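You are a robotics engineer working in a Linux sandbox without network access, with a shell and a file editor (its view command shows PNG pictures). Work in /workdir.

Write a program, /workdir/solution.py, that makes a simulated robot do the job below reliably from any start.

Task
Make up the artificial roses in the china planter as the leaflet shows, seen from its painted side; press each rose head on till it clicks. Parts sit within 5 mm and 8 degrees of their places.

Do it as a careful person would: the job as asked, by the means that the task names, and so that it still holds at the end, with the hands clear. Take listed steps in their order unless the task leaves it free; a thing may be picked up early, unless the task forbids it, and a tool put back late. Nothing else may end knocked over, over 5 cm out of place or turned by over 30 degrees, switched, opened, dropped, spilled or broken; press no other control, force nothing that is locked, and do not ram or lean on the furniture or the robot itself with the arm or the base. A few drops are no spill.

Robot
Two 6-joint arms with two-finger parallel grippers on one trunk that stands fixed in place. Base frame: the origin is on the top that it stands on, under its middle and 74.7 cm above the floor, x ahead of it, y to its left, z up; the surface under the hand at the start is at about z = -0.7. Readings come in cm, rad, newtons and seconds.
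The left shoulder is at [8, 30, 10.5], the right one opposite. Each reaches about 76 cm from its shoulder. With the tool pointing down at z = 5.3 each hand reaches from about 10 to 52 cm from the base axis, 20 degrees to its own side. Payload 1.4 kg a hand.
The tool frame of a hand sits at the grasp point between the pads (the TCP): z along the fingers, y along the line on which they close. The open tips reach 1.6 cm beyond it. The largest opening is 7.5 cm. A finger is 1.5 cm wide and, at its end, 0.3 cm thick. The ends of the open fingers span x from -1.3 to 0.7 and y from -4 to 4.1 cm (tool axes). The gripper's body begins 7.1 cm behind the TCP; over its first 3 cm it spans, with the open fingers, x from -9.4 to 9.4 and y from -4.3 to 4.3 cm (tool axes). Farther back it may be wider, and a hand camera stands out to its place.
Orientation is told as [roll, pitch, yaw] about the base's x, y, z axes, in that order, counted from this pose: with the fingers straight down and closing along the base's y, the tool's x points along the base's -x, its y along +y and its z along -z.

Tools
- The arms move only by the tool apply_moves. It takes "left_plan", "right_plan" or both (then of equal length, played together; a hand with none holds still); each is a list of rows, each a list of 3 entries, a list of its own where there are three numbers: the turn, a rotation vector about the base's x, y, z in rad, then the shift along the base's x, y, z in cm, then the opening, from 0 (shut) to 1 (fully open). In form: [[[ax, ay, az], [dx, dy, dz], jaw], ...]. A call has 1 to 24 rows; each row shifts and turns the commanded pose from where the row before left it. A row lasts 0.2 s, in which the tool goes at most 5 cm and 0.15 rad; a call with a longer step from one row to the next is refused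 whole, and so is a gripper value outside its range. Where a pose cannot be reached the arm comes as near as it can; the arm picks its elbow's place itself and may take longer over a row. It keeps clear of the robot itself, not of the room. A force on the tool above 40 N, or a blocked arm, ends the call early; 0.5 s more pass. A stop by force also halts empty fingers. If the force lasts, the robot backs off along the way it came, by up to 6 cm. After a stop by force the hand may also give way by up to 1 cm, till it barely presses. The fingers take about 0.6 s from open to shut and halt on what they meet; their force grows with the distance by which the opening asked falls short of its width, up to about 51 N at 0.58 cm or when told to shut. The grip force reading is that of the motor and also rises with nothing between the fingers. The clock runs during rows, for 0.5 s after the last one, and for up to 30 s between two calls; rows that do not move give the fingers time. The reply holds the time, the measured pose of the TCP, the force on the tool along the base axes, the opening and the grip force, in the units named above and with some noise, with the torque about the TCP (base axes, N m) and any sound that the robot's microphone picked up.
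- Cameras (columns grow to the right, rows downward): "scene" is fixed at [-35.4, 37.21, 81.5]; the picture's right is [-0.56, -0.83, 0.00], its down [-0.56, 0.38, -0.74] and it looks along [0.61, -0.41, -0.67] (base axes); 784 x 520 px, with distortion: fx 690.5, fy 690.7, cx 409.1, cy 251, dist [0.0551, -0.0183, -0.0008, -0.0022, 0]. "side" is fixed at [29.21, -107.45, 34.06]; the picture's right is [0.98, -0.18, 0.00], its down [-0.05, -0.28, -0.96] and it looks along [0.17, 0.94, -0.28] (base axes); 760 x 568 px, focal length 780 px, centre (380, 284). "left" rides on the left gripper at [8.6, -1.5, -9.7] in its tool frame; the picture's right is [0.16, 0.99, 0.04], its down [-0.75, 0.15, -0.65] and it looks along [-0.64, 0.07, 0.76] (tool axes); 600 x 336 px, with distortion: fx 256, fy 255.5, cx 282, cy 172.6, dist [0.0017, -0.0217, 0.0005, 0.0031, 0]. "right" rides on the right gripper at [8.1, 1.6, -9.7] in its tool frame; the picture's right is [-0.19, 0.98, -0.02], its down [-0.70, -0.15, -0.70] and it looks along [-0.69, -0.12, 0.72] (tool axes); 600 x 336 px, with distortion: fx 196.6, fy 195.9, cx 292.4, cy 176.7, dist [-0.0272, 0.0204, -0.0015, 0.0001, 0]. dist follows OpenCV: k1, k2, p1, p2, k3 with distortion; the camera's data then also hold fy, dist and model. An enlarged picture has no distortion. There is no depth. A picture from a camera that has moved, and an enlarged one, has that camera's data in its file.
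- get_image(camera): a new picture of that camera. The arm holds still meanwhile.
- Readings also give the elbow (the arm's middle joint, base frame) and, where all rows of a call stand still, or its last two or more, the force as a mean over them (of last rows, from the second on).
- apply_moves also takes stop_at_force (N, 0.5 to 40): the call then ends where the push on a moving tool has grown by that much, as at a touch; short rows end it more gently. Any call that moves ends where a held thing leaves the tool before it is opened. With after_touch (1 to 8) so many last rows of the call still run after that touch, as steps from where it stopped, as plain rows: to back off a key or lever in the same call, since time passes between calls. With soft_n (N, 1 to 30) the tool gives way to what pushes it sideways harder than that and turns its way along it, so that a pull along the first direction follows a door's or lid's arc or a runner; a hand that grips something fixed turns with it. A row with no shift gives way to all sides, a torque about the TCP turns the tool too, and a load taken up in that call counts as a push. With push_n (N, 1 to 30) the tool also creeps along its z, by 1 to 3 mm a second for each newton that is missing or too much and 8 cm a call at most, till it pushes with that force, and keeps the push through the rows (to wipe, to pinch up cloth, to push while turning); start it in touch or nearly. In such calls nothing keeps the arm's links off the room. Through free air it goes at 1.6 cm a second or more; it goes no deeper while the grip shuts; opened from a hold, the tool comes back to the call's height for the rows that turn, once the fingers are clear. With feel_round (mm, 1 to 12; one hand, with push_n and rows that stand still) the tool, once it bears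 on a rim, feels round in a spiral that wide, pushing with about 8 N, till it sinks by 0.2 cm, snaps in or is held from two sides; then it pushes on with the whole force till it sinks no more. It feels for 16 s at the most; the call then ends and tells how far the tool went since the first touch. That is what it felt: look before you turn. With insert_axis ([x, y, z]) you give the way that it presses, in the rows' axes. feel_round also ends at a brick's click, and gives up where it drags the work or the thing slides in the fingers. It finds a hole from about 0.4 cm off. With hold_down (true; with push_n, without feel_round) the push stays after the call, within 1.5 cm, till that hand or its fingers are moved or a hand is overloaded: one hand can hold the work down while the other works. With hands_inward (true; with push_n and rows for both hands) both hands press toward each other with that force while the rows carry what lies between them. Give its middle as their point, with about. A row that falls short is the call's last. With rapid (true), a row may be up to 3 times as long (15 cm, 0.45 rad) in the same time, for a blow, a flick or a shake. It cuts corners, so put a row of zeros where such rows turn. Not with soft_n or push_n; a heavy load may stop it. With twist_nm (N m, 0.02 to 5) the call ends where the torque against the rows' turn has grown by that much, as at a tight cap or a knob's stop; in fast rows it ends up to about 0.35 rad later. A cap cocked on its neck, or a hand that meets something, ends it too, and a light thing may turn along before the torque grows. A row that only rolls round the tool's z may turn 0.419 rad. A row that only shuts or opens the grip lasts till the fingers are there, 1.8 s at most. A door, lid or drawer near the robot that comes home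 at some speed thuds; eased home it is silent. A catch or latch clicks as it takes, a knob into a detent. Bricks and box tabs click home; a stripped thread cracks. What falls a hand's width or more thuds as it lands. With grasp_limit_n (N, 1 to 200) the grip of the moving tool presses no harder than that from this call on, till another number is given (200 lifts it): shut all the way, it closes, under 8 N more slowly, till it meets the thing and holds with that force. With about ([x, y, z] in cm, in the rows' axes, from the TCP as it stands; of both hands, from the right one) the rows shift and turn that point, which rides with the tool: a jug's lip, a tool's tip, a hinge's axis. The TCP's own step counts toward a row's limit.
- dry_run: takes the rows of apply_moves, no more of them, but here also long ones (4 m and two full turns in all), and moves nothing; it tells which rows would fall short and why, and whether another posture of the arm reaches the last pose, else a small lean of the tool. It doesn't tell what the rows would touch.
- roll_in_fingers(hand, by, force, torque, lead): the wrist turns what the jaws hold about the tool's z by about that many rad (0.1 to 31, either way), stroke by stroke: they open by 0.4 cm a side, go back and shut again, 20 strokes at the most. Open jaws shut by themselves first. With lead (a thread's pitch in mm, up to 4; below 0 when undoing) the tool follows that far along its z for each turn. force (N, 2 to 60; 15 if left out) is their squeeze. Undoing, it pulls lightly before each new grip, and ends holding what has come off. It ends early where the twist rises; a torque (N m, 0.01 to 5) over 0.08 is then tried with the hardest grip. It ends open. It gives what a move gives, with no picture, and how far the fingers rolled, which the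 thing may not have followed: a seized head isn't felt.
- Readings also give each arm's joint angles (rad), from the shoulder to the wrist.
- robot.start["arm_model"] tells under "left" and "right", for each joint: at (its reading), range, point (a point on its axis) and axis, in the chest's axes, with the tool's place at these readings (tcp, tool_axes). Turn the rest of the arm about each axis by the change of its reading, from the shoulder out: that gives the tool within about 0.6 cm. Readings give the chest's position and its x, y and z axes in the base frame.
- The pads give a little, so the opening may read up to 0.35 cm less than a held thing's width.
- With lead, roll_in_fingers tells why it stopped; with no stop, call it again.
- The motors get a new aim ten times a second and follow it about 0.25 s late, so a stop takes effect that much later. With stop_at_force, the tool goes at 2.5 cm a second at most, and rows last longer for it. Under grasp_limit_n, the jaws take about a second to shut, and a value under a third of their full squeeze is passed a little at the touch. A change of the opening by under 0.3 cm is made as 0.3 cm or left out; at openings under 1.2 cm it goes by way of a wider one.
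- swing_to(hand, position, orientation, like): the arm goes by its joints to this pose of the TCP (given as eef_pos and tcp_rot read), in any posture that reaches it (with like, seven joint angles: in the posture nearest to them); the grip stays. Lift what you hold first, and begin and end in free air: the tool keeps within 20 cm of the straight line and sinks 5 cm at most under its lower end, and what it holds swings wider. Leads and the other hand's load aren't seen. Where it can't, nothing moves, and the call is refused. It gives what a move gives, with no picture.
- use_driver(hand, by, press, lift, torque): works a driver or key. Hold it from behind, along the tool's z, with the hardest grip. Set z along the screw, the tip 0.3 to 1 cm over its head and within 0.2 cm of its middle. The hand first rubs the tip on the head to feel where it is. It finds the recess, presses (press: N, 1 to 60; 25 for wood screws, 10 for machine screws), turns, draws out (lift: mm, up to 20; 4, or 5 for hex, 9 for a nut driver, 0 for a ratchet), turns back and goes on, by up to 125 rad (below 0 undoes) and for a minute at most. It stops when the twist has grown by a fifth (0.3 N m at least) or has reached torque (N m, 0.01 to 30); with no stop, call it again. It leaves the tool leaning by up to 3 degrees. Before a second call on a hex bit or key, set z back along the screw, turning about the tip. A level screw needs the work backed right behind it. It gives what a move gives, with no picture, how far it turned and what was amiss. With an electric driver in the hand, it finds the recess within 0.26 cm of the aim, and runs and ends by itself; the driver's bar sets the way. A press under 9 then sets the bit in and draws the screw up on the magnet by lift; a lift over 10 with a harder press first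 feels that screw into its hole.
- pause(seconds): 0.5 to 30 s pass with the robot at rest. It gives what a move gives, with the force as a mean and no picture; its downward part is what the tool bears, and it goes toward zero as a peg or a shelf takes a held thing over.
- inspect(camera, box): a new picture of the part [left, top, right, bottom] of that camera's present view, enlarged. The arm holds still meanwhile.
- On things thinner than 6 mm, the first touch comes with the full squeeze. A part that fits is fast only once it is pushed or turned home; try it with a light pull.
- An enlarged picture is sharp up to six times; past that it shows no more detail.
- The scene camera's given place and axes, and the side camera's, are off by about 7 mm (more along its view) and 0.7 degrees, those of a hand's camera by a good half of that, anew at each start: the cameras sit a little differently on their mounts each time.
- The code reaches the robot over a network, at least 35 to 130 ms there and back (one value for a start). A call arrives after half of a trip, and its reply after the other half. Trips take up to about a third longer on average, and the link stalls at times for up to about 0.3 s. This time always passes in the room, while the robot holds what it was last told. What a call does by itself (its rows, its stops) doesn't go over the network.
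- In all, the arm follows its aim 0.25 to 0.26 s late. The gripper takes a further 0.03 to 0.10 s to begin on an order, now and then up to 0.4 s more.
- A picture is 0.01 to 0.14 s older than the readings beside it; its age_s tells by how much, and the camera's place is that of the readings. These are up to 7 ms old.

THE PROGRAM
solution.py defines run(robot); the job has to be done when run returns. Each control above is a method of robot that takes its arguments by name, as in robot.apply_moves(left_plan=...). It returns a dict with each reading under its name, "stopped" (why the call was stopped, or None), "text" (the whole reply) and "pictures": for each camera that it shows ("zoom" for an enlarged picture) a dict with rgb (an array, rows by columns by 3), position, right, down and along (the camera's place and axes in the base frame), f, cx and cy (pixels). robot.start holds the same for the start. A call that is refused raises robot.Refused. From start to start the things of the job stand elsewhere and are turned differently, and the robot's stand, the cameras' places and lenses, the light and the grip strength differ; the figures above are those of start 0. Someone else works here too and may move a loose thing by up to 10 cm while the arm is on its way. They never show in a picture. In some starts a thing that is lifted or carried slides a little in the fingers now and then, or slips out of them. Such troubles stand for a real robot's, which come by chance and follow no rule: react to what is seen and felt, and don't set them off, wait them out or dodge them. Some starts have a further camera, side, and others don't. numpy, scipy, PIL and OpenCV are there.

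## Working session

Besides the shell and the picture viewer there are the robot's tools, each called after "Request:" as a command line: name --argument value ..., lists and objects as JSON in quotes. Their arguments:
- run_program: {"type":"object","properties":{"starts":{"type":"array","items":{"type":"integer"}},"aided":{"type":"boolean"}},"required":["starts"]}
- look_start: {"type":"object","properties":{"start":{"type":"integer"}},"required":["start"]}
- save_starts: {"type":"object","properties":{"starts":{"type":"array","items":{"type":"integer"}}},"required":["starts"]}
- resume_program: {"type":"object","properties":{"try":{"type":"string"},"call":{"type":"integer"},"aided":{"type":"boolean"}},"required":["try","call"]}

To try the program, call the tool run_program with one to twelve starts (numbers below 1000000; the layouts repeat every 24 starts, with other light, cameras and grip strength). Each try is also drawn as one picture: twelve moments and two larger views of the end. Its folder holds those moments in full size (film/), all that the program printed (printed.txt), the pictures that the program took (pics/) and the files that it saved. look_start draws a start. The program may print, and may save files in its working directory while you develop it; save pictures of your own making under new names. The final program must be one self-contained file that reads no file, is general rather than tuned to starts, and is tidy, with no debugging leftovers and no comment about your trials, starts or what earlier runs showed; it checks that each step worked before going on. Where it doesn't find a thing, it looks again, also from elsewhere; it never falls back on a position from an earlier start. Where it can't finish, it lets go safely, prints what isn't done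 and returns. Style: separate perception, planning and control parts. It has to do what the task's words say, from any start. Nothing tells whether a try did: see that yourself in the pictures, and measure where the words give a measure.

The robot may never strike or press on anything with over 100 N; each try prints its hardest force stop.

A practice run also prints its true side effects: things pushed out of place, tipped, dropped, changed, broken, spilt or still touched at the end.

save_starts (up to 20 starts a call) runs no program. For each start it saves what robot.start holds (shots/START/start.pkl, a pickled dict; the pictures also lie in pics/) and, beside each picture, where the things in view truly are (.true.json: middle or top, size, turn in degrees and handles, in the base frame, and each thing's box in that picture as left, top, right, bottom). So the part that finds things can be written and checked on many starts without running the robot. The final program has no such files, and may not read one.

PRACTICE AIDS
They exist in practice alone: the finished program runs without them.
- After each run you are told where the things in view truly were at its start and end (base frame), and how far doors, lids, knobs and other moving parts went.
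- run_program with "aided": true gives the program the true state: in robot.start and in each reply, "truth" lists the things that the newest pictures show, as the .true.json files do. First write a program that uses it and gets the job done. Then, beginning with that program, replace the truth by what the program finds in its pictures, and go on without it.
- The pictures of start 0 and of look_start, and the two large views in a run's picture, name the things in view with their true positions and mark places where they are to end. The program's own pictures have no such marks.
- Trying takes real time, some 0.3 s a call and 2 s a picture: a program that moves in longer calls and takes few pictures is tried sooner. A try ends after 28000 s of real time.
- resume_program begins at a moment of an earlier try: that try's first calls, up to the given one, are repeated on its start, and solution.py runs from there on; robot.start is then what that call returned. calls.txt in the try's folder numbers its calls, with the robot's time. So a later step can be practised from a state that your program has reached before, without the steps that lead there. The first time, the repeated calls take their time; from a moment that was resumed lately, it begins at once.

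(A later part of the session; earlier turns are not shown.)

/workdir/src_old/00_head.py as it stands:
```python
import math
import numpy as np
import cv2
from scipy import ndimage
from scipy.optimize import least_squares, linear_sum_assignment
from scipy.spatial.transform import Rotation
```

View /tmp/m.png

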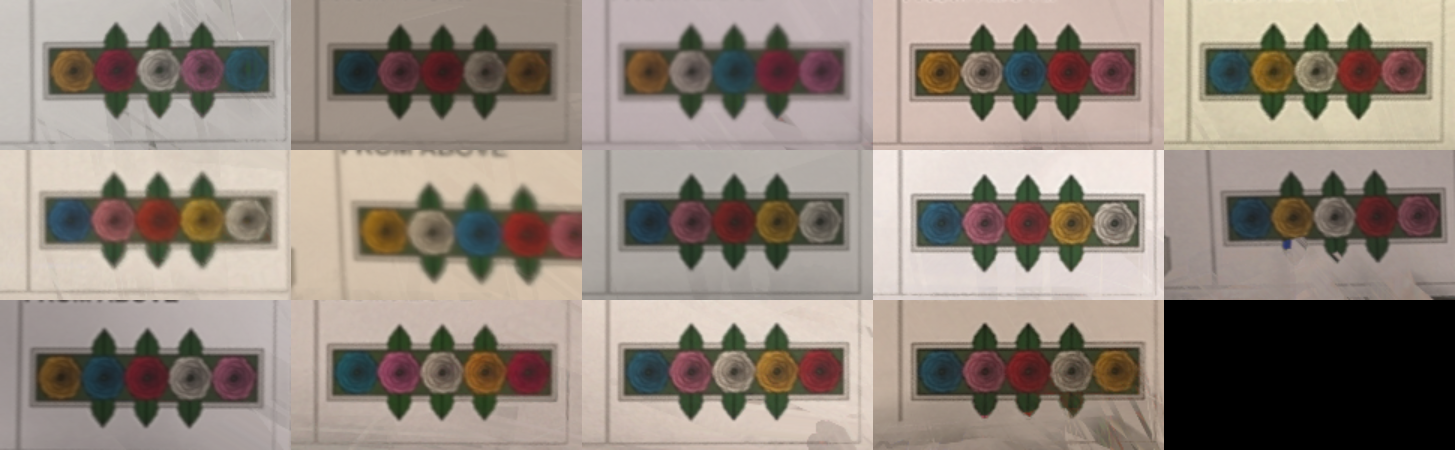

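```bash
cd /workdir && ls && wc -l src/*.py && cat src/00_head.py src/10_geom.py src/12_body.py
```

```text
__pycache__
dev
exp
pics
runs
shots
solution.py
src
src_old
start0
   21 src/00_head.py
  189 src/10_geom.py
   62 src/12_body.py
  161 src/15_kit.py
   74 src/20_view.py
  203 src/25_leaflet.py
   57 src/30_colour.py
  190 src/32_fit.py
  211 src/40_space.py
  168 src/60_arm.py
  156 src/65_station.py
 1492 total
"""Makes up the rose planter kit: block, stems, leaves and rose heads, in the leaflet's order.

Both arms are calibrated on the leaflet, which also gives the order of the colours. The hand
cameras then survey the table. Each part is fitted by one hand while the other one watches.
"""
import math

import cv2
import numpy as np
from scipy import ndimage
from scipy.optimize import least_squares, linear_sum_assignment
from scipy.sparse.csgraph import dijkstra
from scipy.spatial import ConvexHull
from scipy.spatial.distance import cdist
from scipy.spatial.transform import Rotation

RANDOM = np.random.default_rng(1)


class Trouble(Exception):
    """A step did not go as planned; the caller looks again and tries anew."""


# =============================================================================================
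# Geometry and kinematics (cm, rad; a pose is a 4 x 4 matrix in the base frame)
# =============================================================================================

UP = np.array([0.0, 0.0, 1.0])
TOOL_DOWN = np.diag([-1.0, 1.0, -1.0])
SIDE = {"left": 1.0, "right": -1.0}
SHOULDER_OUT, UPPER_ARM, FOREARM, FOREARM_BEND = 2.0, 26.40, 25.224, 0.2412
WRIST_LINK, HAND_LENGTH, HAND_CRANK = 7.40, 16.65, 4.40
JOINT_LOW = np.array([-2.58, -1.535, 0.45, -1.535, -1.535, -2.059])
JOINT_HIGH = np.array([2.58, 2.059, 3.054, 1.535, 1.535, 2.059])
FULL_OPENING = 7.5


def unit(v):
    v = np.asarray(v, float)
    return v / np.maximum(np.linalg.norm(v, axis=-1, keepdims=True), 1e-12)


def length(v):
    return np.sqrt(np.einsum("...i,...i", v, v))


def wrap(angle, period=2 * math.pi):
    return (angle + period / 2) % period - period / 2


def heading(angle):
    return np.stack([np.cos(angle), np.sin(angle), np.zeros(np.shape(angle))], -1)


def bearing(v):
    return np.arctan2(v[..., 1], v[..., 0])


def angle_between(a, b):
    return np.arccos(np.clip((unit(a) * unit(b)).sum(-1), -1, 1))


def grid(*axes):
    """Every combination of the given values, one to a row."""
    return np.stack(np.meshgrid(*axes, indexing="ij"), -1).reshape(-1, len(axes))


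def rot_axis(axis, angle):
    i, j = (axis + 1) % 3, (axis + 2) % 3
    R = np.zeros(np.shape(angle) + (3, 3))
    R[..., axis, axis] = 1
    R[..., i, i] = R[..., j, j] = np.cos(angle)
    R[..., j, i] = np.sin(angle)
    R[..., i, j] = -R[..., j, i]
    return R


def rot_x(angle):
    return rot_axis(0, angle)


def rot_y(angle):
    return rot_axis(1, angle)


def rot_z(angle):
    return rot_axis(2, angle)


def rot_exp(vector):
    return Rotation.from_rotvec(np.array(vector, float)).as_matrix()


def rot_log(matrix):
    return Rotation.from_matrix(matrix).as_rotvec()


def rot_between(a, b):
    """The smallest rotation that turns direction a into direction b."""
    return rot_exp(unit(np.cross(a, b) + [1e-9, 0, 0]) * angle_between(a, b)[..., None])


def pose(rotation=np.eye(3), position=(0, 0, 0)):
    T = np.zeros(np.broadcast_shapes(np.shape(rotation)[:-2], np.shape(position)[:-1]) + (4, 4))
    T[..., :3, :3], T[..., :3, 3], T[..., 3, 3] = rotation, position, 1
    return T


def small_pose(six):
    return pose(rot_exp(six[..., :3]), six[..., 3:6])


def inverse(T):
    R = np.swapaxes(T[..., :3, :3], -1, -2)
    return pose(R, -(R @ T[..., :3, 3:])[..., 0])


def apply(T, points):
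    points = np.asarray(points, float)
    if points.ndim == 1:
        return T[..., :3, :3] @ points + T[..., :3, 3]
    return points @ np.swapaxes(T[..., :3, :3], -1, -2) + T[..., None, :3, 3]


def shifted(T, shift):
    return pose(T[..., :3, :3], T[..., :3, 3] + shift)


def turned(T, rotation, about):
    """The pose after a rotation about a point, both given in the base frame."""
    return pose(rotation, about - rotation @ about) @ T


def tool_rotation(azimuth, tilt):
    """Fingers leaning by tilt from straight down toward azimuth, closing on a level line."""
    return rot_z(azimuth) @ rot_y(-tilt) @ TOOL_DOWN


def wrist_centre(T):
    return apply(T, (-HAND_CRANK, 0, -HAND_LENGTH))


class Chain:
    """An arm's links. Offsets are what its joint angles have more than the motors' readings."""

    def __init__(self, base, offsets=0.0):
        self.base, self.foot, self.offsets = base, base[:3, 3], offsets
        self.low, self.high = JOINT_LOW + offsets, JOINT_HIGH + offsets

    def links(self, q):
        """Poses after each of the six joints, and last that of the tool."""
        q = np.moveaxis(np.asarray(q, float), -1, 0)
        steps = (pose(rot_y(q[1]), (SHOULDER_OUT, 0, 0)), pose(rot_y(q[2] - FOREARM_BEND), (0, 0, UPPER_ARM)),
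                 pose(rot_y(q[3] + FOREARM_BEND), (0, 0, FOREARM)), pose(rot_x(q[4]), (0, 0, WRIST_LINK)),
                 pose(rot_z(q[5])), pose(position=(HAND_CRANK, 0, HAND_LENGTH)))
        links = [self.base @ pose(rot_z(q[0]))]
        for step in steps:
            links.append(links[-1] @ step)
        return links

    def forward(self, q):
        return self.links(q)[-1]

    def solve(self, T):
        """Joint angles for tool poses, and the angle that is left to the nearest limit (below 0: out of reach)."""
        T = inverse(self.base) @ T
        wrist = wrist_centre(T)
        q1 = bearing(wrist)
        M = rot_z(-q1) @ T[..., :3, :3]
        pitch = np.arctan2(M[..., 0, 2], M[..., 2, 2]) % (2 * math.pi)
        out = length(wrist[..., :2]) - SHOULDER_OUT - WRIST_LINK * np.sin(pitch)
        up = wrist[..., 2] - WRIST_LINK * np.cos(pitch)
        c = np.clip((out * out + up * up - UPPER_ARM ** 2 - FOREARM ** 2) / (2 * UPPER_ARM * FOREARM), -1, 1)
        bend = np.arccos(c)
        q2 = np.arctan2(out, up) - np.arctan2(FOREARM * np.sin(bend), UPPER_ARM + FOREARM * c)
        q3 = bend + FOREARM_BEND
        q = np.stack([q1, q2, q3, pitch - q2 - q3, -np.arcsin(np.clip(M[..., 1, 2], -1, 1)),
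                      np.arctan2(M[..., 1, 0], M[..., 1, 1])], -1)
        room = np.minimum(q - self.low, self.high - q).min(-1)
        return q, np.minimum(room, (length(wrist[..., :2]) - 6) / 30)

    def is_usual(self, q, room):
        """Whether postures are those that the arm takes by itself for their poses, with room to its limits."""
        solved, left = self.solve(self.forward(q))
        return (np.abs(solved - q).max(-1) < 1e-3) & (left > room)


MOTORS = {hand: Chain(pose(position=(6.0, 30.0 * side, 10.5))) for hand, side in SIDE.items()}
JOINT_AXIS = (2, 1, 1, 1, 0, 2)
LINK_MASSES = ((1, (0, 0, 13), 1.3), (2, (-1, 0, 13), 1.0), (3, (0, 0, 4), 0.45),
               (4, (0, 0, 3), 0.4), (5, (1, 0, 9), 0.6))          # link, centre, kg
JOINT_FLEX = np.array([0, 0.75, 1.0, 4.2, 8.5, 0]) / 1000         # rad per N m
JOINT_SAG = np.array([0, 1.0, 0, 0.7, 1.0, 2.0]) / 1000           # play taken up by weight
JOINT_PLAY = np.array([1.9, 0.4, 0.01, 0.3, 0.8, 0.6]) / 1000     # play taken up by motion


def jacobian(links, point):
    """Rows: the point's shift, then the turn, for each joint's unit step."""
    axes = np.array([links[j][:3, JOINT_AXIS[j]] for j in range(6)])
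    arms = point - np.array([links[j][:3, 3] for j in range(6)])
    return np.vstack([np.cross(axes, arms).T, axes.T])


def sag(q):
    """How far the links hang off the motors' angles under their own weight."""
    links = MOTORS["left"].links(q)
    torque = np.zeros(6)
    for link, centre, mass in LINK_MASSES:
        torque[:link + 1] -= 0.0981 * mass * jacobian(links, apply(links[link], centre))[2, :link + 1]
    return JOINT_FLEX * torque + JOINT_SAG * np.tanh(torque / 0.03)


# ---- The robot's shape: balls (x, y, z, radius) on its links, and the fingers as wedges ----

UPPER_ARM_BALLS = np.linspace([0, 0, 0, 4.8], [0, 0, 26.4, 4.8], 6)
FOREARM_BALLS = np.linspace([-5.8, 0, 1.4, 4.8], [0, 0, 25.2, 4.5], 6)
WRIST_BALLS = np.array([[-7, 0, 7.4, 5.2], [0, 0, 3.5, 4.0]])
PALM_BALLS = np.vstack([np.linspace([-4.4, 0, -17, 3.8], [-4.4, 0, -10, 3.8], 3), [[-8.3, 0, -9.8, 2.1]],
                        grid([-8, -4.4, -0.8], [-2.9, 0, 2.9], [-6.9], [2.2])])
FINGER_BALLS = np.array([[0.4, 0.1, 1.3, 0.32], [-0.4, 0.1, 1.3, 0.32], [0.3, 0.2, 0.4, 0.42],
                         [-1.2, 0.2, 0.4, 0.42], [0.1, 0.4, -0.9, 0.6], [-1.2, 0.4, -0.9, 0.6],
                         [-2.4, 0.4, -0.9, 0.6], [-0.1, 0.7, -2.4, 0.85], [-2, 0.7, -2.4, 0.85],
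                         [-3.8, 0.7, -2.4, 0.85], [-0.5, 1.3, -4.2, 1.4], [-3, 1.3, -4.2, 1.4],
                         [-5.6, 1.3, -4.4, 1.4], [-1, 1.5, -6, 1.7], [-4.4, 1.5, -6, 1.7], [-8, 1.5, -6, 1.7]])
FINGER_SIDES = [[0, -1, 0, 0.1], [1, 0, 0, 0.85], [-1, 0, 1, 2.4]]         # inside: n . p <= d
FINGER_WEDGES = np.array([FINGER_SIDES + [[0, 0, 1, 1.75], [0, 0, -1, 1.6], [0, 1, 0.19, 0.7]],
                          FINGER_SIDES + [[0, 0, 1, -1.6], [0, 0, -1, 7.0], [0, 1, 0.46, 0.3]]])
STAND_BALLS = np.vstack([np.linspace([0, 0, 10, 2.5], [0, 0, 70, 2.5], 16), [[0, 0, 3, 6.5]],
                         grid([6], [-30, 30], [3, 8], [5]), grid([6], [-37, -23, 23, 37], [0], [4.5])])


def arm_balls(links, opening, mount):
    """Centres and radii of the balls that cover an arm; those of the two fingers come last."""
    camera = np.r_[apply(mount, (0, 0, -1.1)), 2.0]
    stalk = np.linspace([0, 0.5 * camera[1], -12.3, 1.2], camera - [1.8, 0, 0.4, 0.8], 4)
    finger = FINGER_BALLS + [0, opening / 2, 0, 0]
    groups = ((1, UPPER_ARM_BALLS), (2, FOREARM_BALLS), (3, WRIST_BALLS),
              (6, np.vstack([PALM_BALLS, camera, stalk, finger, finger * [1, -1, 1, 1]])))
    return (np.concatenate([apply(links[link], balls[:, :3]) for link, balls in groups], -2),
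            np.concatenate([balls[:, 3] for _, balls in groups]))


def finger_wedges(tool, opening):
    """Bounding planes of both fingers, in the frame in which the tool's pose is given."""
    wedges = []
    for side in (1, -1):
        normals = (FINGER_WEDGES[..., :3] * [1, side, 1]) @ tool[:3, :3].T
        reach = FINGER_WEDGES[..., 3] + normals @ apply(tool, (0, side * opening / 2, 0))
        wedges.extend(np.concatenate([normals, reach[..., None]], -1))
    return wedges


def solid_wedge(solid):
    place, half, _ = solid
    normals = np.vstack([place[:3, :3].T, -place[:3, :3].T])
    return np.c_[normals, np.tile(half, 2) + normals @ place[:3, 3]]


def first_hit(eye, rays, balls=None, wedges=()):
    """How far each unit ray from the eye gets before it meets a ball or a wedge."""
    reach = np.full(len(rays), np.inf)
    if balls is not None and len(balls):
        along = rays @ (balls[:, :3] - eye).T
        inside = balls[:, 3] ** 2 - length(balls[:, :3] - eye) ** 2 + along ** 2
        entry = along - np.sqrt(np.maximum(inside, 0))
        reach = np.where((inside > 0) & (entry > 1.5), entry, np.inf).min(1)
    for planes in wedges:
        rate = rays @ planes[:, :3].T + 1e-12
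        crossing = (planes[:, 3] - planes[:, :3] @ eye) / rate
        entry, leave = np.where(rate < 0, crossing, 0).max(1), np.where(rate > 0, crossing, np.inf).min(1)
        reach = np.where(entry < leave, np.minimum(reach, entry), reach)
    return reach
```

```bash
cd /workdir && cat src/15_kit.py src/20_view.py
```

```text
# ---- The kit at its nominal size. A part's origin is the middle of its foot; x is its long way ----

PLANTER, PLANTER_WALL, PLANTER_FLOOR = np.array([26.5, 6.5, 5.7]), 0.55, 1.0
BLOCK, HOLE_RADIUS, HOLES = np.array([25.1, 5.1, 6.1]), 0.435, 4.95 * np.arange(-2, 3)
STEM_HEIGHT = {"short stem": 11.65, "medium stem": 15.0, "long stem": 18.4}
STEM_ROW = ("short stem", "medium stem", "long stem", "medium stem", "short stem")
STEM_RADIUS, TIP_RADIUS, COLLAR_DEPTH = 0.33, 0.25, 5.3
HUB_RADIUS, HUB_HEIGHT, BORE_RADIUS = 0.635, 1.6, 0.305
BLADE = np.array([[0.65, 0.08, 0.25], [1.5, 0.7, 0.55], [2.3, 1.25, 0.85], [3.0, 1.42, 1.1], [3.8, 1.25, 1.35],
                  [4.7, 0.7, 1.65], [5.55, 0.03, 1.85]])
CALYX_RADIUS, CALYX_HEIGHT, SOCKET_DEPTH = 0.6, 1.1, 1.0
PETALS = ((1.2, 1.1), (2.4, 1.9), (2.0, 2.9), (1.1, 3.5))
ROSE_COLOURS = ("red", "pink", "yellow", "blue", "white")
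RACK_HEIGHT, RACK_FLOOR = 3.8, 0.6


def ring(radius, z, count, x=0.0):
    return radius * heading(np.linspace(0, 2 * math.pi, count + 1)) + [x, 0, z]


def revolved(*profile):
    return np.vstack([ring(radius, z, 10) for radius, z in profile])


def rectangle(size, z):
    return np.array([[1, 1, 0], [-1, 1, 0], [-1, -1, 0], [1, -1, 0], [1, 1, 0]]) * size / 2 + [0, 0, z]


def box_lines(size):
    foot, top = rectangle(size, 0), rectangle(size, size[2])
    return [foot, top, *np.stack([foot, top], 1)[:4]]


class Shape:
    """What a kind of part looks like, and the room that it takes.

    pieces are convex bodies (colour, corners), lines its sharp edges, rods (radius, from z, to z) its
    cylinders, whose outline depends on the view, and bulk (z, half sizes, radius) a rounded box round it.
    """

    def __init__(self, pieces, lines, rods, bulk, spacing):
        self.pieces, self.bulk, self.spacing, self.wedges, self.clouds = pieces, bulk, spacing, [], {}
        self.corners = np.vstack([corners for _, corners in pieces])
        for colour, corners in pieces:
            hull = ConvexHull(corners)
            self.wedges.append(np.unique(hull.equations.round(5), axis=0) * [1, 1, 1, -1])
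            faces = corners[hull.simplices]
            areas = np.cumsum(length(np.cross(faces[:, 1] - faces[:, 0], faces[:, 2] - faces[:, 0])))
            faces = faces[np.searchsorted(areas, np.linspace(0, areas[-1], int(np.clip(2 * areas[-1], 20, 90))))]
            cloud = np.einsum("ij,ijk->ik", RANDOM.dirichlet(np.ones(3), len(faces)), faces)
            self.clouds[colour] = np.vstack([self.clouds.get(colour, np.zeros((0, 3))), cloud])
        points, tangents = [], []
        for line in lines:
            for a, b in zip(line, line[1:]):
                count = max(1, round(length(b - a) / spacing))
                points.extend(a + (b - a) * (np.arange(count)[:, None] + 0.5) / count)
                tangents.extend([unit(b - a)] * count)
        self.points, self.tangents = np.array(points), np.array(tangents)
        self.rods = np.array([(radius, z) for radius, low, high in rods
                              for z in np.linspace(low, high, 4 + int((high - low) / spacing))]).reshape(-1, 2)

    def edges(self, eye):
        """Points on the edges that an eye may see, and the edges' directions."""
        facing = unit(eye * [1, 1, 0]) * np.minimum(self.rods[:, :1] / max(length(eye[:2]), 1e-6), 1)
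        beside = np.cross(UP, unit(eye * [1, 1, 0])) * np.sqrt(1 - length(facing) ** 2 + 1e-9)[:, None]
        flanks = [self.rods[:, :1] * (facing + side * beside) + self.rods[:, 1:] * UP for side in (1, -1)]
        return np.vstack([self.points, *flanks]), np.vstack([self.tangents, np.tile(UP, (2 * len(self.rods), 1))])


def planter_shape():
    outer, inner = rectangle(PLANTER - 0.1, 0), rectangle(PLANTER - 2 * PLANTER_WALL, 0)
    walls = [np.vstack([outer[k:k + 2], inner[k:k + 2]]) for k in range(4)]
    pieces = [("china", np.vstack([base, base + UP * height]))
              for base, height in zip(walls + [outer], [PLANTER[2] - 0.1] * 4 + [PLANTER_FLOOR])]
    return Shape(pieces, box_lines(PLANTER - [0.1, 0.1, 0.05]), [], (PLANTER[2] / 2, PLANTER / 2, 0.0), 0.9)


def block_shape():
    lines = box_lines(BLOCK) + [ring(HOLE_RADIUS, BLOCK[2], 16, x) for x in HOLES]
    return Shape([("green", np.vstack(lines[:2]))], lines, [], (BLOCK[2] / 2, BLOCK / 2, 0.0), 0.9)


def stem_shape(height):
    neck = height - (COLLAR_DEPTH if height > 13 else 2.5)
    pieces = [("green", revolved((STEM_RADIUS, 0.1), (STEM_RADIUS, neck - 0.4))),
              ("green", revolved((TIP_RADIUS, neck - 0.4), (TIP_RADIUS, height - 0.1)))]
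    lines = [ring(0.21, 0, 10), ring(0.18, height, 10)]
    if height > 13:
        pieces.append(("green", revolved((STEM_RADIUS, neck - 0.55), (0.53, neck - 0.2), (0.53, neck))))
        lines.append(ring(0.53, neck, 12))
    rods = [(STEM_RADIUS, 0.3, neck - 0.7), (TIP_RADIUS, neck + 0.2, height - 0.2)]
    return Shape(pieces, lines, rods, (height / 2, (0, 0, height / 2 - 0.4), 0.4), 0.25)


def leaf_shape():
    blade = np.vstack([BLADE, BLADE[::-1] * [1, -1, 1]])
    blades = [blade, blade * [-1, -1, 1]]
    pieces = [("green", revolved((HUB_RADIUS, 0), (HUB_RADIUS, HUB_HEIGHT)))]
    pieces += [("green", np.vstack([outline, outline - 0.06 * UP])) for outline in blades]
    lines = [ring(HUB_RADIUS, 0, 16), ring(HUB_RADIUS, HUB_HEIGHT, 16), ring(BORE_RADIUS, HUB_HEIGHT, 14), *blades]
    return Shape(pieces, lines, [(HUB_RADIUS, 0.1, 0.8), (HUB_RADIUS, 0.9, 1.5)], (1.0, (4.5, 0.45, 0), 1.0), 0.6)


def rose_shape(colour):
    pieces = [("green", revolved((CALYX_RADIUS, 0), (CALYX_RADIUS, CALYX_HEIGHT))), (colour, revolved(*PETALS))]
    return Shape(pieces, [ring(CALYX_RADIUS, 0, 20)], [(CALYX_RADIUS, 0.08, 0.8)], (1.75, (0.45, 0.45, 0), 1.75), 0.2)


SHAPES = {"planter": planter_shape(), "block": block_shape(), "leaf": leaf_shape(),
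          **{name: stem_shape(height) for name, height in STEM_HEIGHT.items()},
          **{colour + " rose": rose_shape(colour) for colour in ROSE_COLOURS}}
KIT = ("planter", "block", *STEM_ROW, "leaf", "leaf", "leaf", *[colour + " rose" for colour in ROSE_COLOURS])


class Part:
    """One thing of the kit, and where it is believed to be."""

    def __init__(self, name, place, scale=1.0):
        self.name, self.kind, self.shape = name, name.split()[-1], SHAPES[name]
        self.pose, self.scale = place, scale

    def at(self, points):
        return apply(self.pose, self.scale * np.asarray(points, float))

    @property
    def axis(self):
        return self.pose[:3, 2]

    @property
    def foot(self):
        return self.pose[:3, 3]

    @property
    def middle(self):
        return self.at(UP * self.shape.bulk[0])

    @property
    def top(self):
        return self.at(UP * 2 * self.shape.bulk[0])

    def extent(self):
        """A few points that span the part."""
        z, half, radius = self.shape.bulk
        return self.at(np.unique(grid(*[(-1, 1)] * 3) * (np.array(half) + 0.4 * radius * (radius > 1)), axis=0) + UP * z)

    def solid(self):
        _, half, radius = self.shape.bulk
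        return pose(self.pose[:3, :3], self.middle), self.scale * np.array(half), self.scale * radius

    def balls(self):
        """Balls that cover the part, in its own frame."""
        z, half, radius = self.shape.bulk
        inset = min(min(half), 1.0)
        centres = grid(*[np.linspace(inset - h, h - inset, 1 + int(1.5 * (h - inset) + 0.4)) for h in half])
        return self.scale * np.c_[centres + UP * z, np.full(len(centres), radius + inset)]

    def wedges(self):
        normals = [planes[:, :3] @ self.pose[:3, :3].T for planes in self.shape.wedges]
        return [np.c_[n, self.scale * planes[:, 3] + n @ self.foot] for n, planes in zip(normals, self.shape.wedges)]


# =============================================================================================
# Perception
# =============================================================================================

class View:
    """An undistorted picture, its camera's pose, and the robot's parts that may stand in its way."""

    def __init__(self, picture, camera, hand=None, balls=None, wedges=()):
        self.rgb = np.ascontiguousarray(picture["rgb"])
        self.f, self.centre = picture["f"], np.array([picture["cx"], picture["cy"]]) - 0.5
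        self.size = np.array(self.rgb.shape[1::-1])
        self.camera, self.hand, self.balls, self.wedges = camera, hand, balls, wedges

    @property
    def eye(self):
        return self.camera[:3, 3]

    @property
    def matrix(self):
        return np.array([[self.f, 0, self.centre[0]], [0, self.f, self.centre[1]], [0, 0, 1]])

    def project(self, points):
        local = (points - self.eye) @ self.camera[:3, :3]
        return np.clip(self.f * local[..., :2] / np.maximum(local[..., 2:], 1e-6) + self.centre, -9999, 9999)

    def rays(self, pixels):
        return unit(np.c_[(pixels - self.centre) / self.f, np.ones(len(pixels))]) @ self.camera[:3, :3].T

    def frames(self, pixels, border=0):
        return ((pixels >= border) & (pixels <= self.size - 1 - border)).all(-1)

    def shows(self, points, border=0, wedges=()):
        shown = self.frames(self.project(points), border)
        rays = points[shown] - self.eye
        shown[shown] = first_hit(self.eye, unit(rays), self.balls, [*self.wedges, *wedges]) > length(rays) - 0.12
        return shown

    def pixels_per_cm(self, point):
        return self.f / max((point - self.eye) @ self.camera[:3, 2], 1.0)

    def free_range(self):
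        """For each pixel, the distance at which the robot blocks the view."""
        columns, rows = np.arange(1.5, self.size[0] + 1.5, 4), np.arange(1.5, self.size[1] + 1.5, 4)
        reach = first_hit(self.eye, self.rays(grid(rows, columns)[:, ::-1]), self.balls, self.wedges)
        coarse = np.minimum(reach, 999).reshape(len(rows), len(columns)).astype(np.float32)
        return cv2.resize(coarse, None, fx=4, fy=4, interpolation=cv2.INTER_NEAREST)[:self.size[1], :self.size[0]]

    def cut(self, points, margin, detail):
        """The part of the picture round some points, with at most detail pixels a cm; None if it is outside."""
        scale, pixels = self.pixels_per_cm(points.mean(0)), self.project(points)
        low = np.clip(pixels.min(0) - margin * scale, 0, self.size).astype(int)
        high = np.clip(pixels.max(0) + margin * scale, 0, self.size).astype(int)
        factor = min(1.0, detail / scale)
        if ((high - low) * factor).min() < 8:
            return None
        rgb = cv2.resize(self.rgb[low[1]:high[1], low[0]:high[0]], None, fx=factor, fy=factor,
                         interpolation=cv2.INTER_AREA)
        cx, cy = (self.centre + 0.5 - low) * factor
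        return View(dict(rgb=rgb, f=self.f * factor, cx=cx, cy=cy), self.camera, self.hand, self.balls, self.wedges)


def sample(image, pixels):
    """Values of an image between its pixels, for a 2-D array of places."""
    return cv2.remap(image, pixels.astype(np.float32), None, cv2.INTER_LINEAR, borderMode=cv2.BORDER_REPLICATE)


def blur(image, sigma):
    return cv2.GaussianBlur(image.astype(np.float32), (0, 0), sigma)


def peak_offset(before, peak, after):
    return np.clip(0.5 * (before - after) / np.minimum(before - 2 * peak + after, -1e-9), -1, 1)
```

```bash
cd /workdir && cat src/25_leaflet.py src/30_colour.py
```

```text
# ---- The leaflet: sheet coordinates run from its top left corner, x to the right and y down ----

SHEET = np.array([43.7, 31.2])
SHEET_LEAN = math.radians(29.7)
SHEET_POINTS = grid(np.linspace(2, 41.7, 4), np.linspace(2, 29.2, 3), [0])
SHEET_INK = ((1.6, 0.7, 23.0, 2.65, 0.5), (1.6, 6.5, 14.3, 10.6, 0.35), (16.7, 5.9, 27.0, 9.2, 0.8),
             (32.4, 9.2, 39.2, 10.2, 0.35), (4.2, 18.2, 11.5, 19.2, 0.35), (6.2, 14.9, 9.8, 16.8, 0.3),
             (18.0, 18.1, 25.6, 19.1, 0.35), (32.4, 18.4, 39.2, 19.4, 0.35), (6.5, 24.6, 9.3, 26.5, 0.75),
             (17.6, 26.6, 26.1, 27.9, 0.8), (17.3, 27.9, 26.5, 29.7, 0.35), (18.2, 22.7, 25.7, 26.6, 0.3),
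             (29.7, 25.1, 42.0, 28.0, 0.65), (29.1, 21.6, 37.5, 22.5, 0.4), (1.2, 3.4, 1.8, 4.8, 0.5),
             (15.2, 3.4, 16.0, 4.8, 0.6), (29.1, 3.4, 29.9, 4.8, 0.6), (1.1, 12.6, 2.0, 14.0, 0.6),
             (15.2, 12.6, 16.0, 14.0, 0.6), (29.1, 12.6, 29.9, 14.0, 0.6), (1.1, 21.7, 1.9, 23.1, 0.5),
             (24.1, 12.6, 28.6, 13.8, 0.4), (38.1, 12.6, 42.5, 13.8, 0.4), (26.9, 3.8, 28.7, 4.4, 0.8))
SHEET_ROSES = grid(np.linspace(31.05, 40.6, 5), [26.55], [0])       # "from above", left to right
SHEET_DETAIL = 12                                                     # pixels a cm of a flattened sheet


def sheet_pose(centre, facing):
    """Pose of a sheet that is read by someone who looks toward the bearing facing."""
    R = rot_z(facing) @ rot_y(SHEET_LEAN) @ np.array([[0, 0, 1], [-1, 0, 0], [0, -1, 0]])
    return pose(R, centre - R @ np.r_[SHEET / 2, 0])


def sheet_to_picture(view, sheet):
    return view.matrix @ (inverse(view.camera) @ sheet)[:3][:, [0, 1, 3]]


def sheet_raster(detail, margin=0.0):
    """Takes the pixels of a flattened sheet to sheet coordinates."""
    return np.array([[1 / detail, 0, -margin], [0, 1 / detail, -margin], [0, 0, 1]])


def flatten(image, homography, detail, margin=0.0):
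    size = tuple(int(v) for v in (SHEET + 2 * margin) * detail)
    return cv2.warpPerspective(image, homography @ sheet_raster(detail, margin), size,
                               flags=cv2.WARP_INVERSE_MAP | cv2.INTER_LINEAR, borderMode=cv2.BORDER_REPLICATE)


def print_pattern(grey, fine, coarse):
    level = np.log(grey.astype(np.float32) + 40)
    return blur(level, fine) - blur(level, coarse)


def sheet_layout(detail):
    """A rough drawing of where the leaflet has ink."""
    drawing = np.full(((SHEET * 12).astype(int))[::-1], 200, np.float32)
    for left, top, right, bottom, ink in SHEET_INK:
        drawing[round(top * 12):round(bottom * 12), round(left * 12):round(right * 12)] = 200 * (1 - ink)
    return flatten(blur(drawing, 5 / detail), np.diag([12.0, 12.0, 1.0]), detail)


def search_sheet(view, sheets, margin):
    """Slides the leaflet's layout over each of some planes. Gives the best score and its homography."""
    detail, grey = 2.5, blur(view.rgb.mean(2), max(0.5, view.f / 330))
    layout, best = print_pattern(sheet_layout(detail), 1, 5)[2:-2, 2:-2], (0.0, None)
    for sheet in sheets:
        homography = sheet_to_picture(view, sheet)
        flat = print_pattern(flatten(grey, homography, detail, margin), 1, 5)
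        _, score, _, place = cv2.minMaxLoc(cv2.matchTemplate(flat, layout, cv2.TM_CCOEFF_NORMED))
        shift = (np.array(place) - 2) / detail - margin
        if score > best[0]:
            best = score, homography @ np.array([[1, 0, shift[0]], [0, 1, shift[1]], [0, 0, 1]])
    return best


def align_sheet(view, homography, model):
    """Bends a homography till the picture matches a model of the sheet, drawn at 4 pixels a cm."""
    grey, margin = blur(view.rgb.mean(2), max(0.5, view.f / 500)), 4.0
    for fine in (3.0, 1.2):
        flat = print_pattern(flatten(grey, homography, 4, margin), fine, 8)
        warp = np.float32([[1, 0, 4 * margin + 3], [0, 1, 4 * margin + 3], [0, 0, 1]])
        try:
            score, warp = cv2.findTransformECC(print_pattern(model, fine, 8)[3:-3, 3:-3], flat, warp,
                                               cv2.MOTION_HOMOGRAPHY, (3, 40, 1e-4), None, 1)
        except cv2.error:
            return 0.0, homography
        homography = homography @ sheet_raster(4, margin) @ warp @ np.linalg.inv(sheet_raster(4, -0.75))
    return score, homography


def match_sheet(view, homography, reference):
    """Pairs of sheet coordinates and pixels, from patches of a flattened reference picture."""
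    half, slack = 11, 5
    wanted = print_pattern(reference, 1.0, 5)
    corners = cv2.goodFeaturesToTrack(blur(reference, 1.3), 150, 0.03, 15, blockSize=9)[:, 0].astype(int)
    corners = corners[((corners >= half + slack) & (corners < np.array(wanted.shape[::-1]) - half - slack)).all(1)]
    for _ in range(2):
        flat, pairs = print_pattern(flatten(view.rgb.mean(2), homography, SHEET_DETAIL), 1.0, 5), []
        for x, y in corners:
            wide = half + slack
            score = cv2.matchTemplate(flat[y - wide:y + wide + 1, x - wide:x + wide + 1],
                                      wanted[y - half:y + half + 1, x - half:x + half + 1], cv2.TM_CCOEFF_NORMED)
            j, i = np.unravel_index(score.argmax(), score.shape)
            if score[j, i] > 0.88 and min(i, j) > 0 and max(i, j) < 2 * slack:
                pairs.append([[x, y], [x + i - slack + peak_offset(*score[j, i - 1:i + 2]),
                                       y + j - slack + peak_offset(*score[j - 1:j + 2, i])]])
        if len(pairs) < 20:
            return None
        places, found = np.swapaxes(np.array(pairs, float) / SHEET_DETAIL, 0, 1)
        pixels = cv2.perspectiveTransform(found[None], homography)[0]
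        homography, agree = cv2.findHomography(places, pixels, cv2.RANSAC, 0.8)
        if homography is None or agree.sum() < 18:
            return None
    return places[agree[:, 0] > 0], pixels[agree[:, 0] > 0]


def sheet_in_camera(view, places, pixels):
    """The sheet's pose in the camera's frame, and what is left of the pixels' errors."""
    points = np.c_[places, np.zeros(len(places))]
    _, turn, shift = cv2.solvePnP(points, np.ascontiguousarray(pixels), view.matrix, None)
    errors = cv2.projectPoints(points, turn, shift, view.matrix, None)[0][:, 0] - pixels
    return pose(rot_exp(turn.ravel()), shift.ravel()), errors.ravel()


def sheet_from_homography(view, homography):
    places = np.ascontiguousarray(SHEET_POINTS[:, :2])
    return view.camera @ sheet_in_camera(view, places, cv2.perspectiveTransform(places[None], homography)[0])[0]


def true_sheet_poses(sightings):
    """Poses of the sheet in each camera, once the reference picture's own skew is taken out."""
    def solved(skew):
        warp = np.array([[1 + skew[0], skew[1], 0], [skew[1], 1 - skew[0], 0], [skew[2] / 50, skew[3] / 50, 1]])
        return [sheet_in_camera(view, cv2.perspectiveTransform(places[None] - SHEET / 2, warp)[0] + SHEET / 2, pixels)
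                for view, places, pixels in sightings]

    skew = gauss_newton(lambda x: np.concatenate([errors for _, errors in solved(x)]), 4, step=1e-3)
    return [seen for seen, _ in solved(skew)]


def gauss_newton(residuals, count, rounds=3, step=1e-5):
    x = np.zeros(count)
    for _ in range(rounds):
        now = residuals(x)
        slopes = np.array([(residuals(x + step * d) - now) / step for d in np.eye(count)]).T
        x = x - np.linalg.lstsq(slopes, now, rcond=None)[0]
    return x


REST_POSTURE = np.array([0.0, 0.44, 1.31, 1.39, 0.0, 0.0])
ARM_ERRORS = np.r_[[0.008] * 3, 0.06, 0.03, 0.03, [0.007] * 3, 0.35, 0.35, 0.7, [0.3] * 3, 0.001, [0.003] * 6]


class Calibration:
    """How an arm differs from its readings: joint offsets, camera mount, foot, base play and joint gains."""

    def __init__(self, hand, given_mount, errors=0 * ARM_ERRORS, level=np.eye(4)):
        motors, wrist = MOTORS[hand], np.r_[0, 0, 0, errors[3:6]]
        shift = (motors.forward(REST_POSTURE) - motors.forward(REST_POSTURE + wrist))[:3, 3]
        self.chain = Chain(level @ shifted(motors.base, shift + errors[12:15]), errors[:6])
        self.mount = given_mount @ small_pose(errors[6:12])
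        self.backlash, self.gains = np.abs(JOINT_PLAY + np.r_[errors[15], np.zeros(5)]), errors[16:]

    def bias(self, q):
        return self.chain.offsets + self.gains * (q - REST_POSTURE)


def calibrate(postures, seen, mounts, sheet):
    """Fits each arm's errors and the sheet's pose and size, and levels the frame by the sheet's lean.

    postures holds (hand, motor angles with sag, play) and seen the sheet's pose in that hand's camera.
    """
    spread = np.r_[[0.1] * 3, [8.0] * 3, 0.1, ARM_ERRORS, ARM_ERRORS]
    hands, angles, play = (np.array(column) for column in zip(*postures))
    middle = np.r_[SHEET / 2, 0]

    def unpack(x, level=np.eye(4)):
        return {hand: Calibration(hand, mounts[hand], own, level) for hand, own in zip(SIDE, x[7:].reshape(2, -1))}

    def errors(x):
        measured, rows = np.array(seen), np.zeros((len(seen), 6))
        measured[:, :3, 3] *= 1 + x[6]
        for hand, arm in unpack(x).items():
            own = hands == hand
            cameras = arm.chain.forward(angles[own] + arm.bias(angles[own]) - arm.backlash * play[own]) @ arm.mount
            miss = inverse(sheet @ small_pose(x[:6])) @ cameras @ measured[own]
            rows[own] = np.c_[rot_log(miss[:, :3, :3]) / 0.002, (apply(miss, middle) - middle) / 0.08]
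        return rows

    weights = np.ones((len(seen), 1))
    for _ in range(3):
        x = gauss_newton(lambda x: np.r_[(weights * errors(x)).ravel(), x / spread], len(spread))
        misfit = np.sqrt((errors(x) ** 2).mean(1, keepdims=True))
        weights = 1 / np.maximum(misfit / 1.6, 1) ** 2
    note("misfit", np.sort(misfit.ravel())[[len(misfit) // 2, -2, -1]], len(misfit), x[7:13] * 1000, x[29:35] * 1000)
    sheet = sheet @ small_pose(x[:6])
    level = pose(rot_between(sheet[:3, 2], sheet_pose(np.zeros(3), bearing(sheet[:3, 2]))[:3, 2]))
    return unpack(x, level), level @ sheet, 1 + x[6]


def leaflet_solid(sheet, size, margin):
    """The leaflet with its stand."""
    half = SHEET / 2 * size
    return sheet @ pose(position=(*half, 9)), (*half, 9), margin


def wall_solid(sheet, parts):
    """What lies behind the leaflet and behind every part is no room for the arms."""
    back = unit(sheet[:3, 2] * [1, 1, 0])
    depth = max([sheet[:3, 3] @ back + 6] + [(part.extent() @ back).max() + 5 for part in parts])
    return pose(rot_z(bearing(back)), back * (depth + 20)), (20, 200, 200), 0.0


# ---- Colours ----

def ramp(value, low, high):
    return np.clip((value - low) / (high - low), 0, 1)


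def tones(rgb, white):
    """Log ratios of red and of blue to green, and log brightness, all against the white of paper."""
    level = np.log(rgb.astype(np.float32) / np.float32(white) + 0.02)
    return np.stack([level[..., 0] - level[..., 1], level[..., 2] - level[..., 1], level.max(-1)], -1)


def paper_white(flat):
    return np.median(flat.reshape(-1, 3), axis=0)


class Palette:
    """Tells the kit's colours from those of this table in this light."""

    BINS = np.array([60, 80, 28])

    def __init__(self, whites, views):
        self.whites, seen = whites, []
        cells = grid(np.arange(8, 58, 0.7), np.arange(-62, 42, 0.7), [0.5])
        for view in views:
            pixels = view.project(cells[view.shows(cells)])
            if len(pixels):
                seen.append(tones(sample(view.rgb, pixels[None])[0], whites[view.hand]))
        seen = np.vstack(seen)
        self.table = np.median(seen[seen[:, 0] > 0.1, :2], axis=0)
        share = np.bincount(self.bins(seen), minlength=self.BINS.prod()).reshape(self.BINS) / len(seen)
        self.rare = np.float32(1 / (1 + (ndimage.gaussian_filter(share, 0.6) / 1.5e-4) ** 2)).ravel()

    def bins(self, tone):
        index = np.clip((tone + [1.0, 3.0, 3.5]) / [0.05, 0.05, 0.15], 0, self.BINS - 1).astype(int)
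        return index @ [self.BINS[1] * self.BINS[2], self.BINS[2], 1]

    def mask(self, view, colour):
        """How surely each pixel has the colour, from 0 to 1. Red and pink count as one."""
        tone = tones(blur(view.rgb, 0.7), self.whites[view.hand])
        red, blue, light = np.moveaxis(tone, -1, 0)
        if colour == "green":
            return ramp(-red, 0.02, 0.13) * ramp(-blue, 0.03, 0.17)
        if colour == "blue":
            return ramp(-red, 0.15, 0.35) * ramp(blue, -0.1, 0.1)
        if colour == "paint":
            return ramp(blue - red, 0.2, 0.5)
        if colour == "yellow":
            hue = ramp(-blue, 0.5, 0.75) * ramp(red, 0.0, 0.12) * ramp(-blue - 1.2 * red, 0.0, 0.2)
            return hue * self.rare[self.bins(tone)]
        if colour in ("red", "pink"):
            return ramp(red, 0.25, 0.42) * ramp(blue + red, 0.1, 0.35) * self.rare[self.bins(tone)]
        warmth = np.float32(tone[..., :2] @ self.table / (self.table @ self.table))
        pale = ramp(-np.hypot(red - 0.04, blue + 0.05), -0.27, -0.17) * ramp(-warmth, -0.68, -0.45)
        return pale * (ramp(light, -2.1, -1.6) if colour == "white" else ramp(light, -1.3, -0.8))
```

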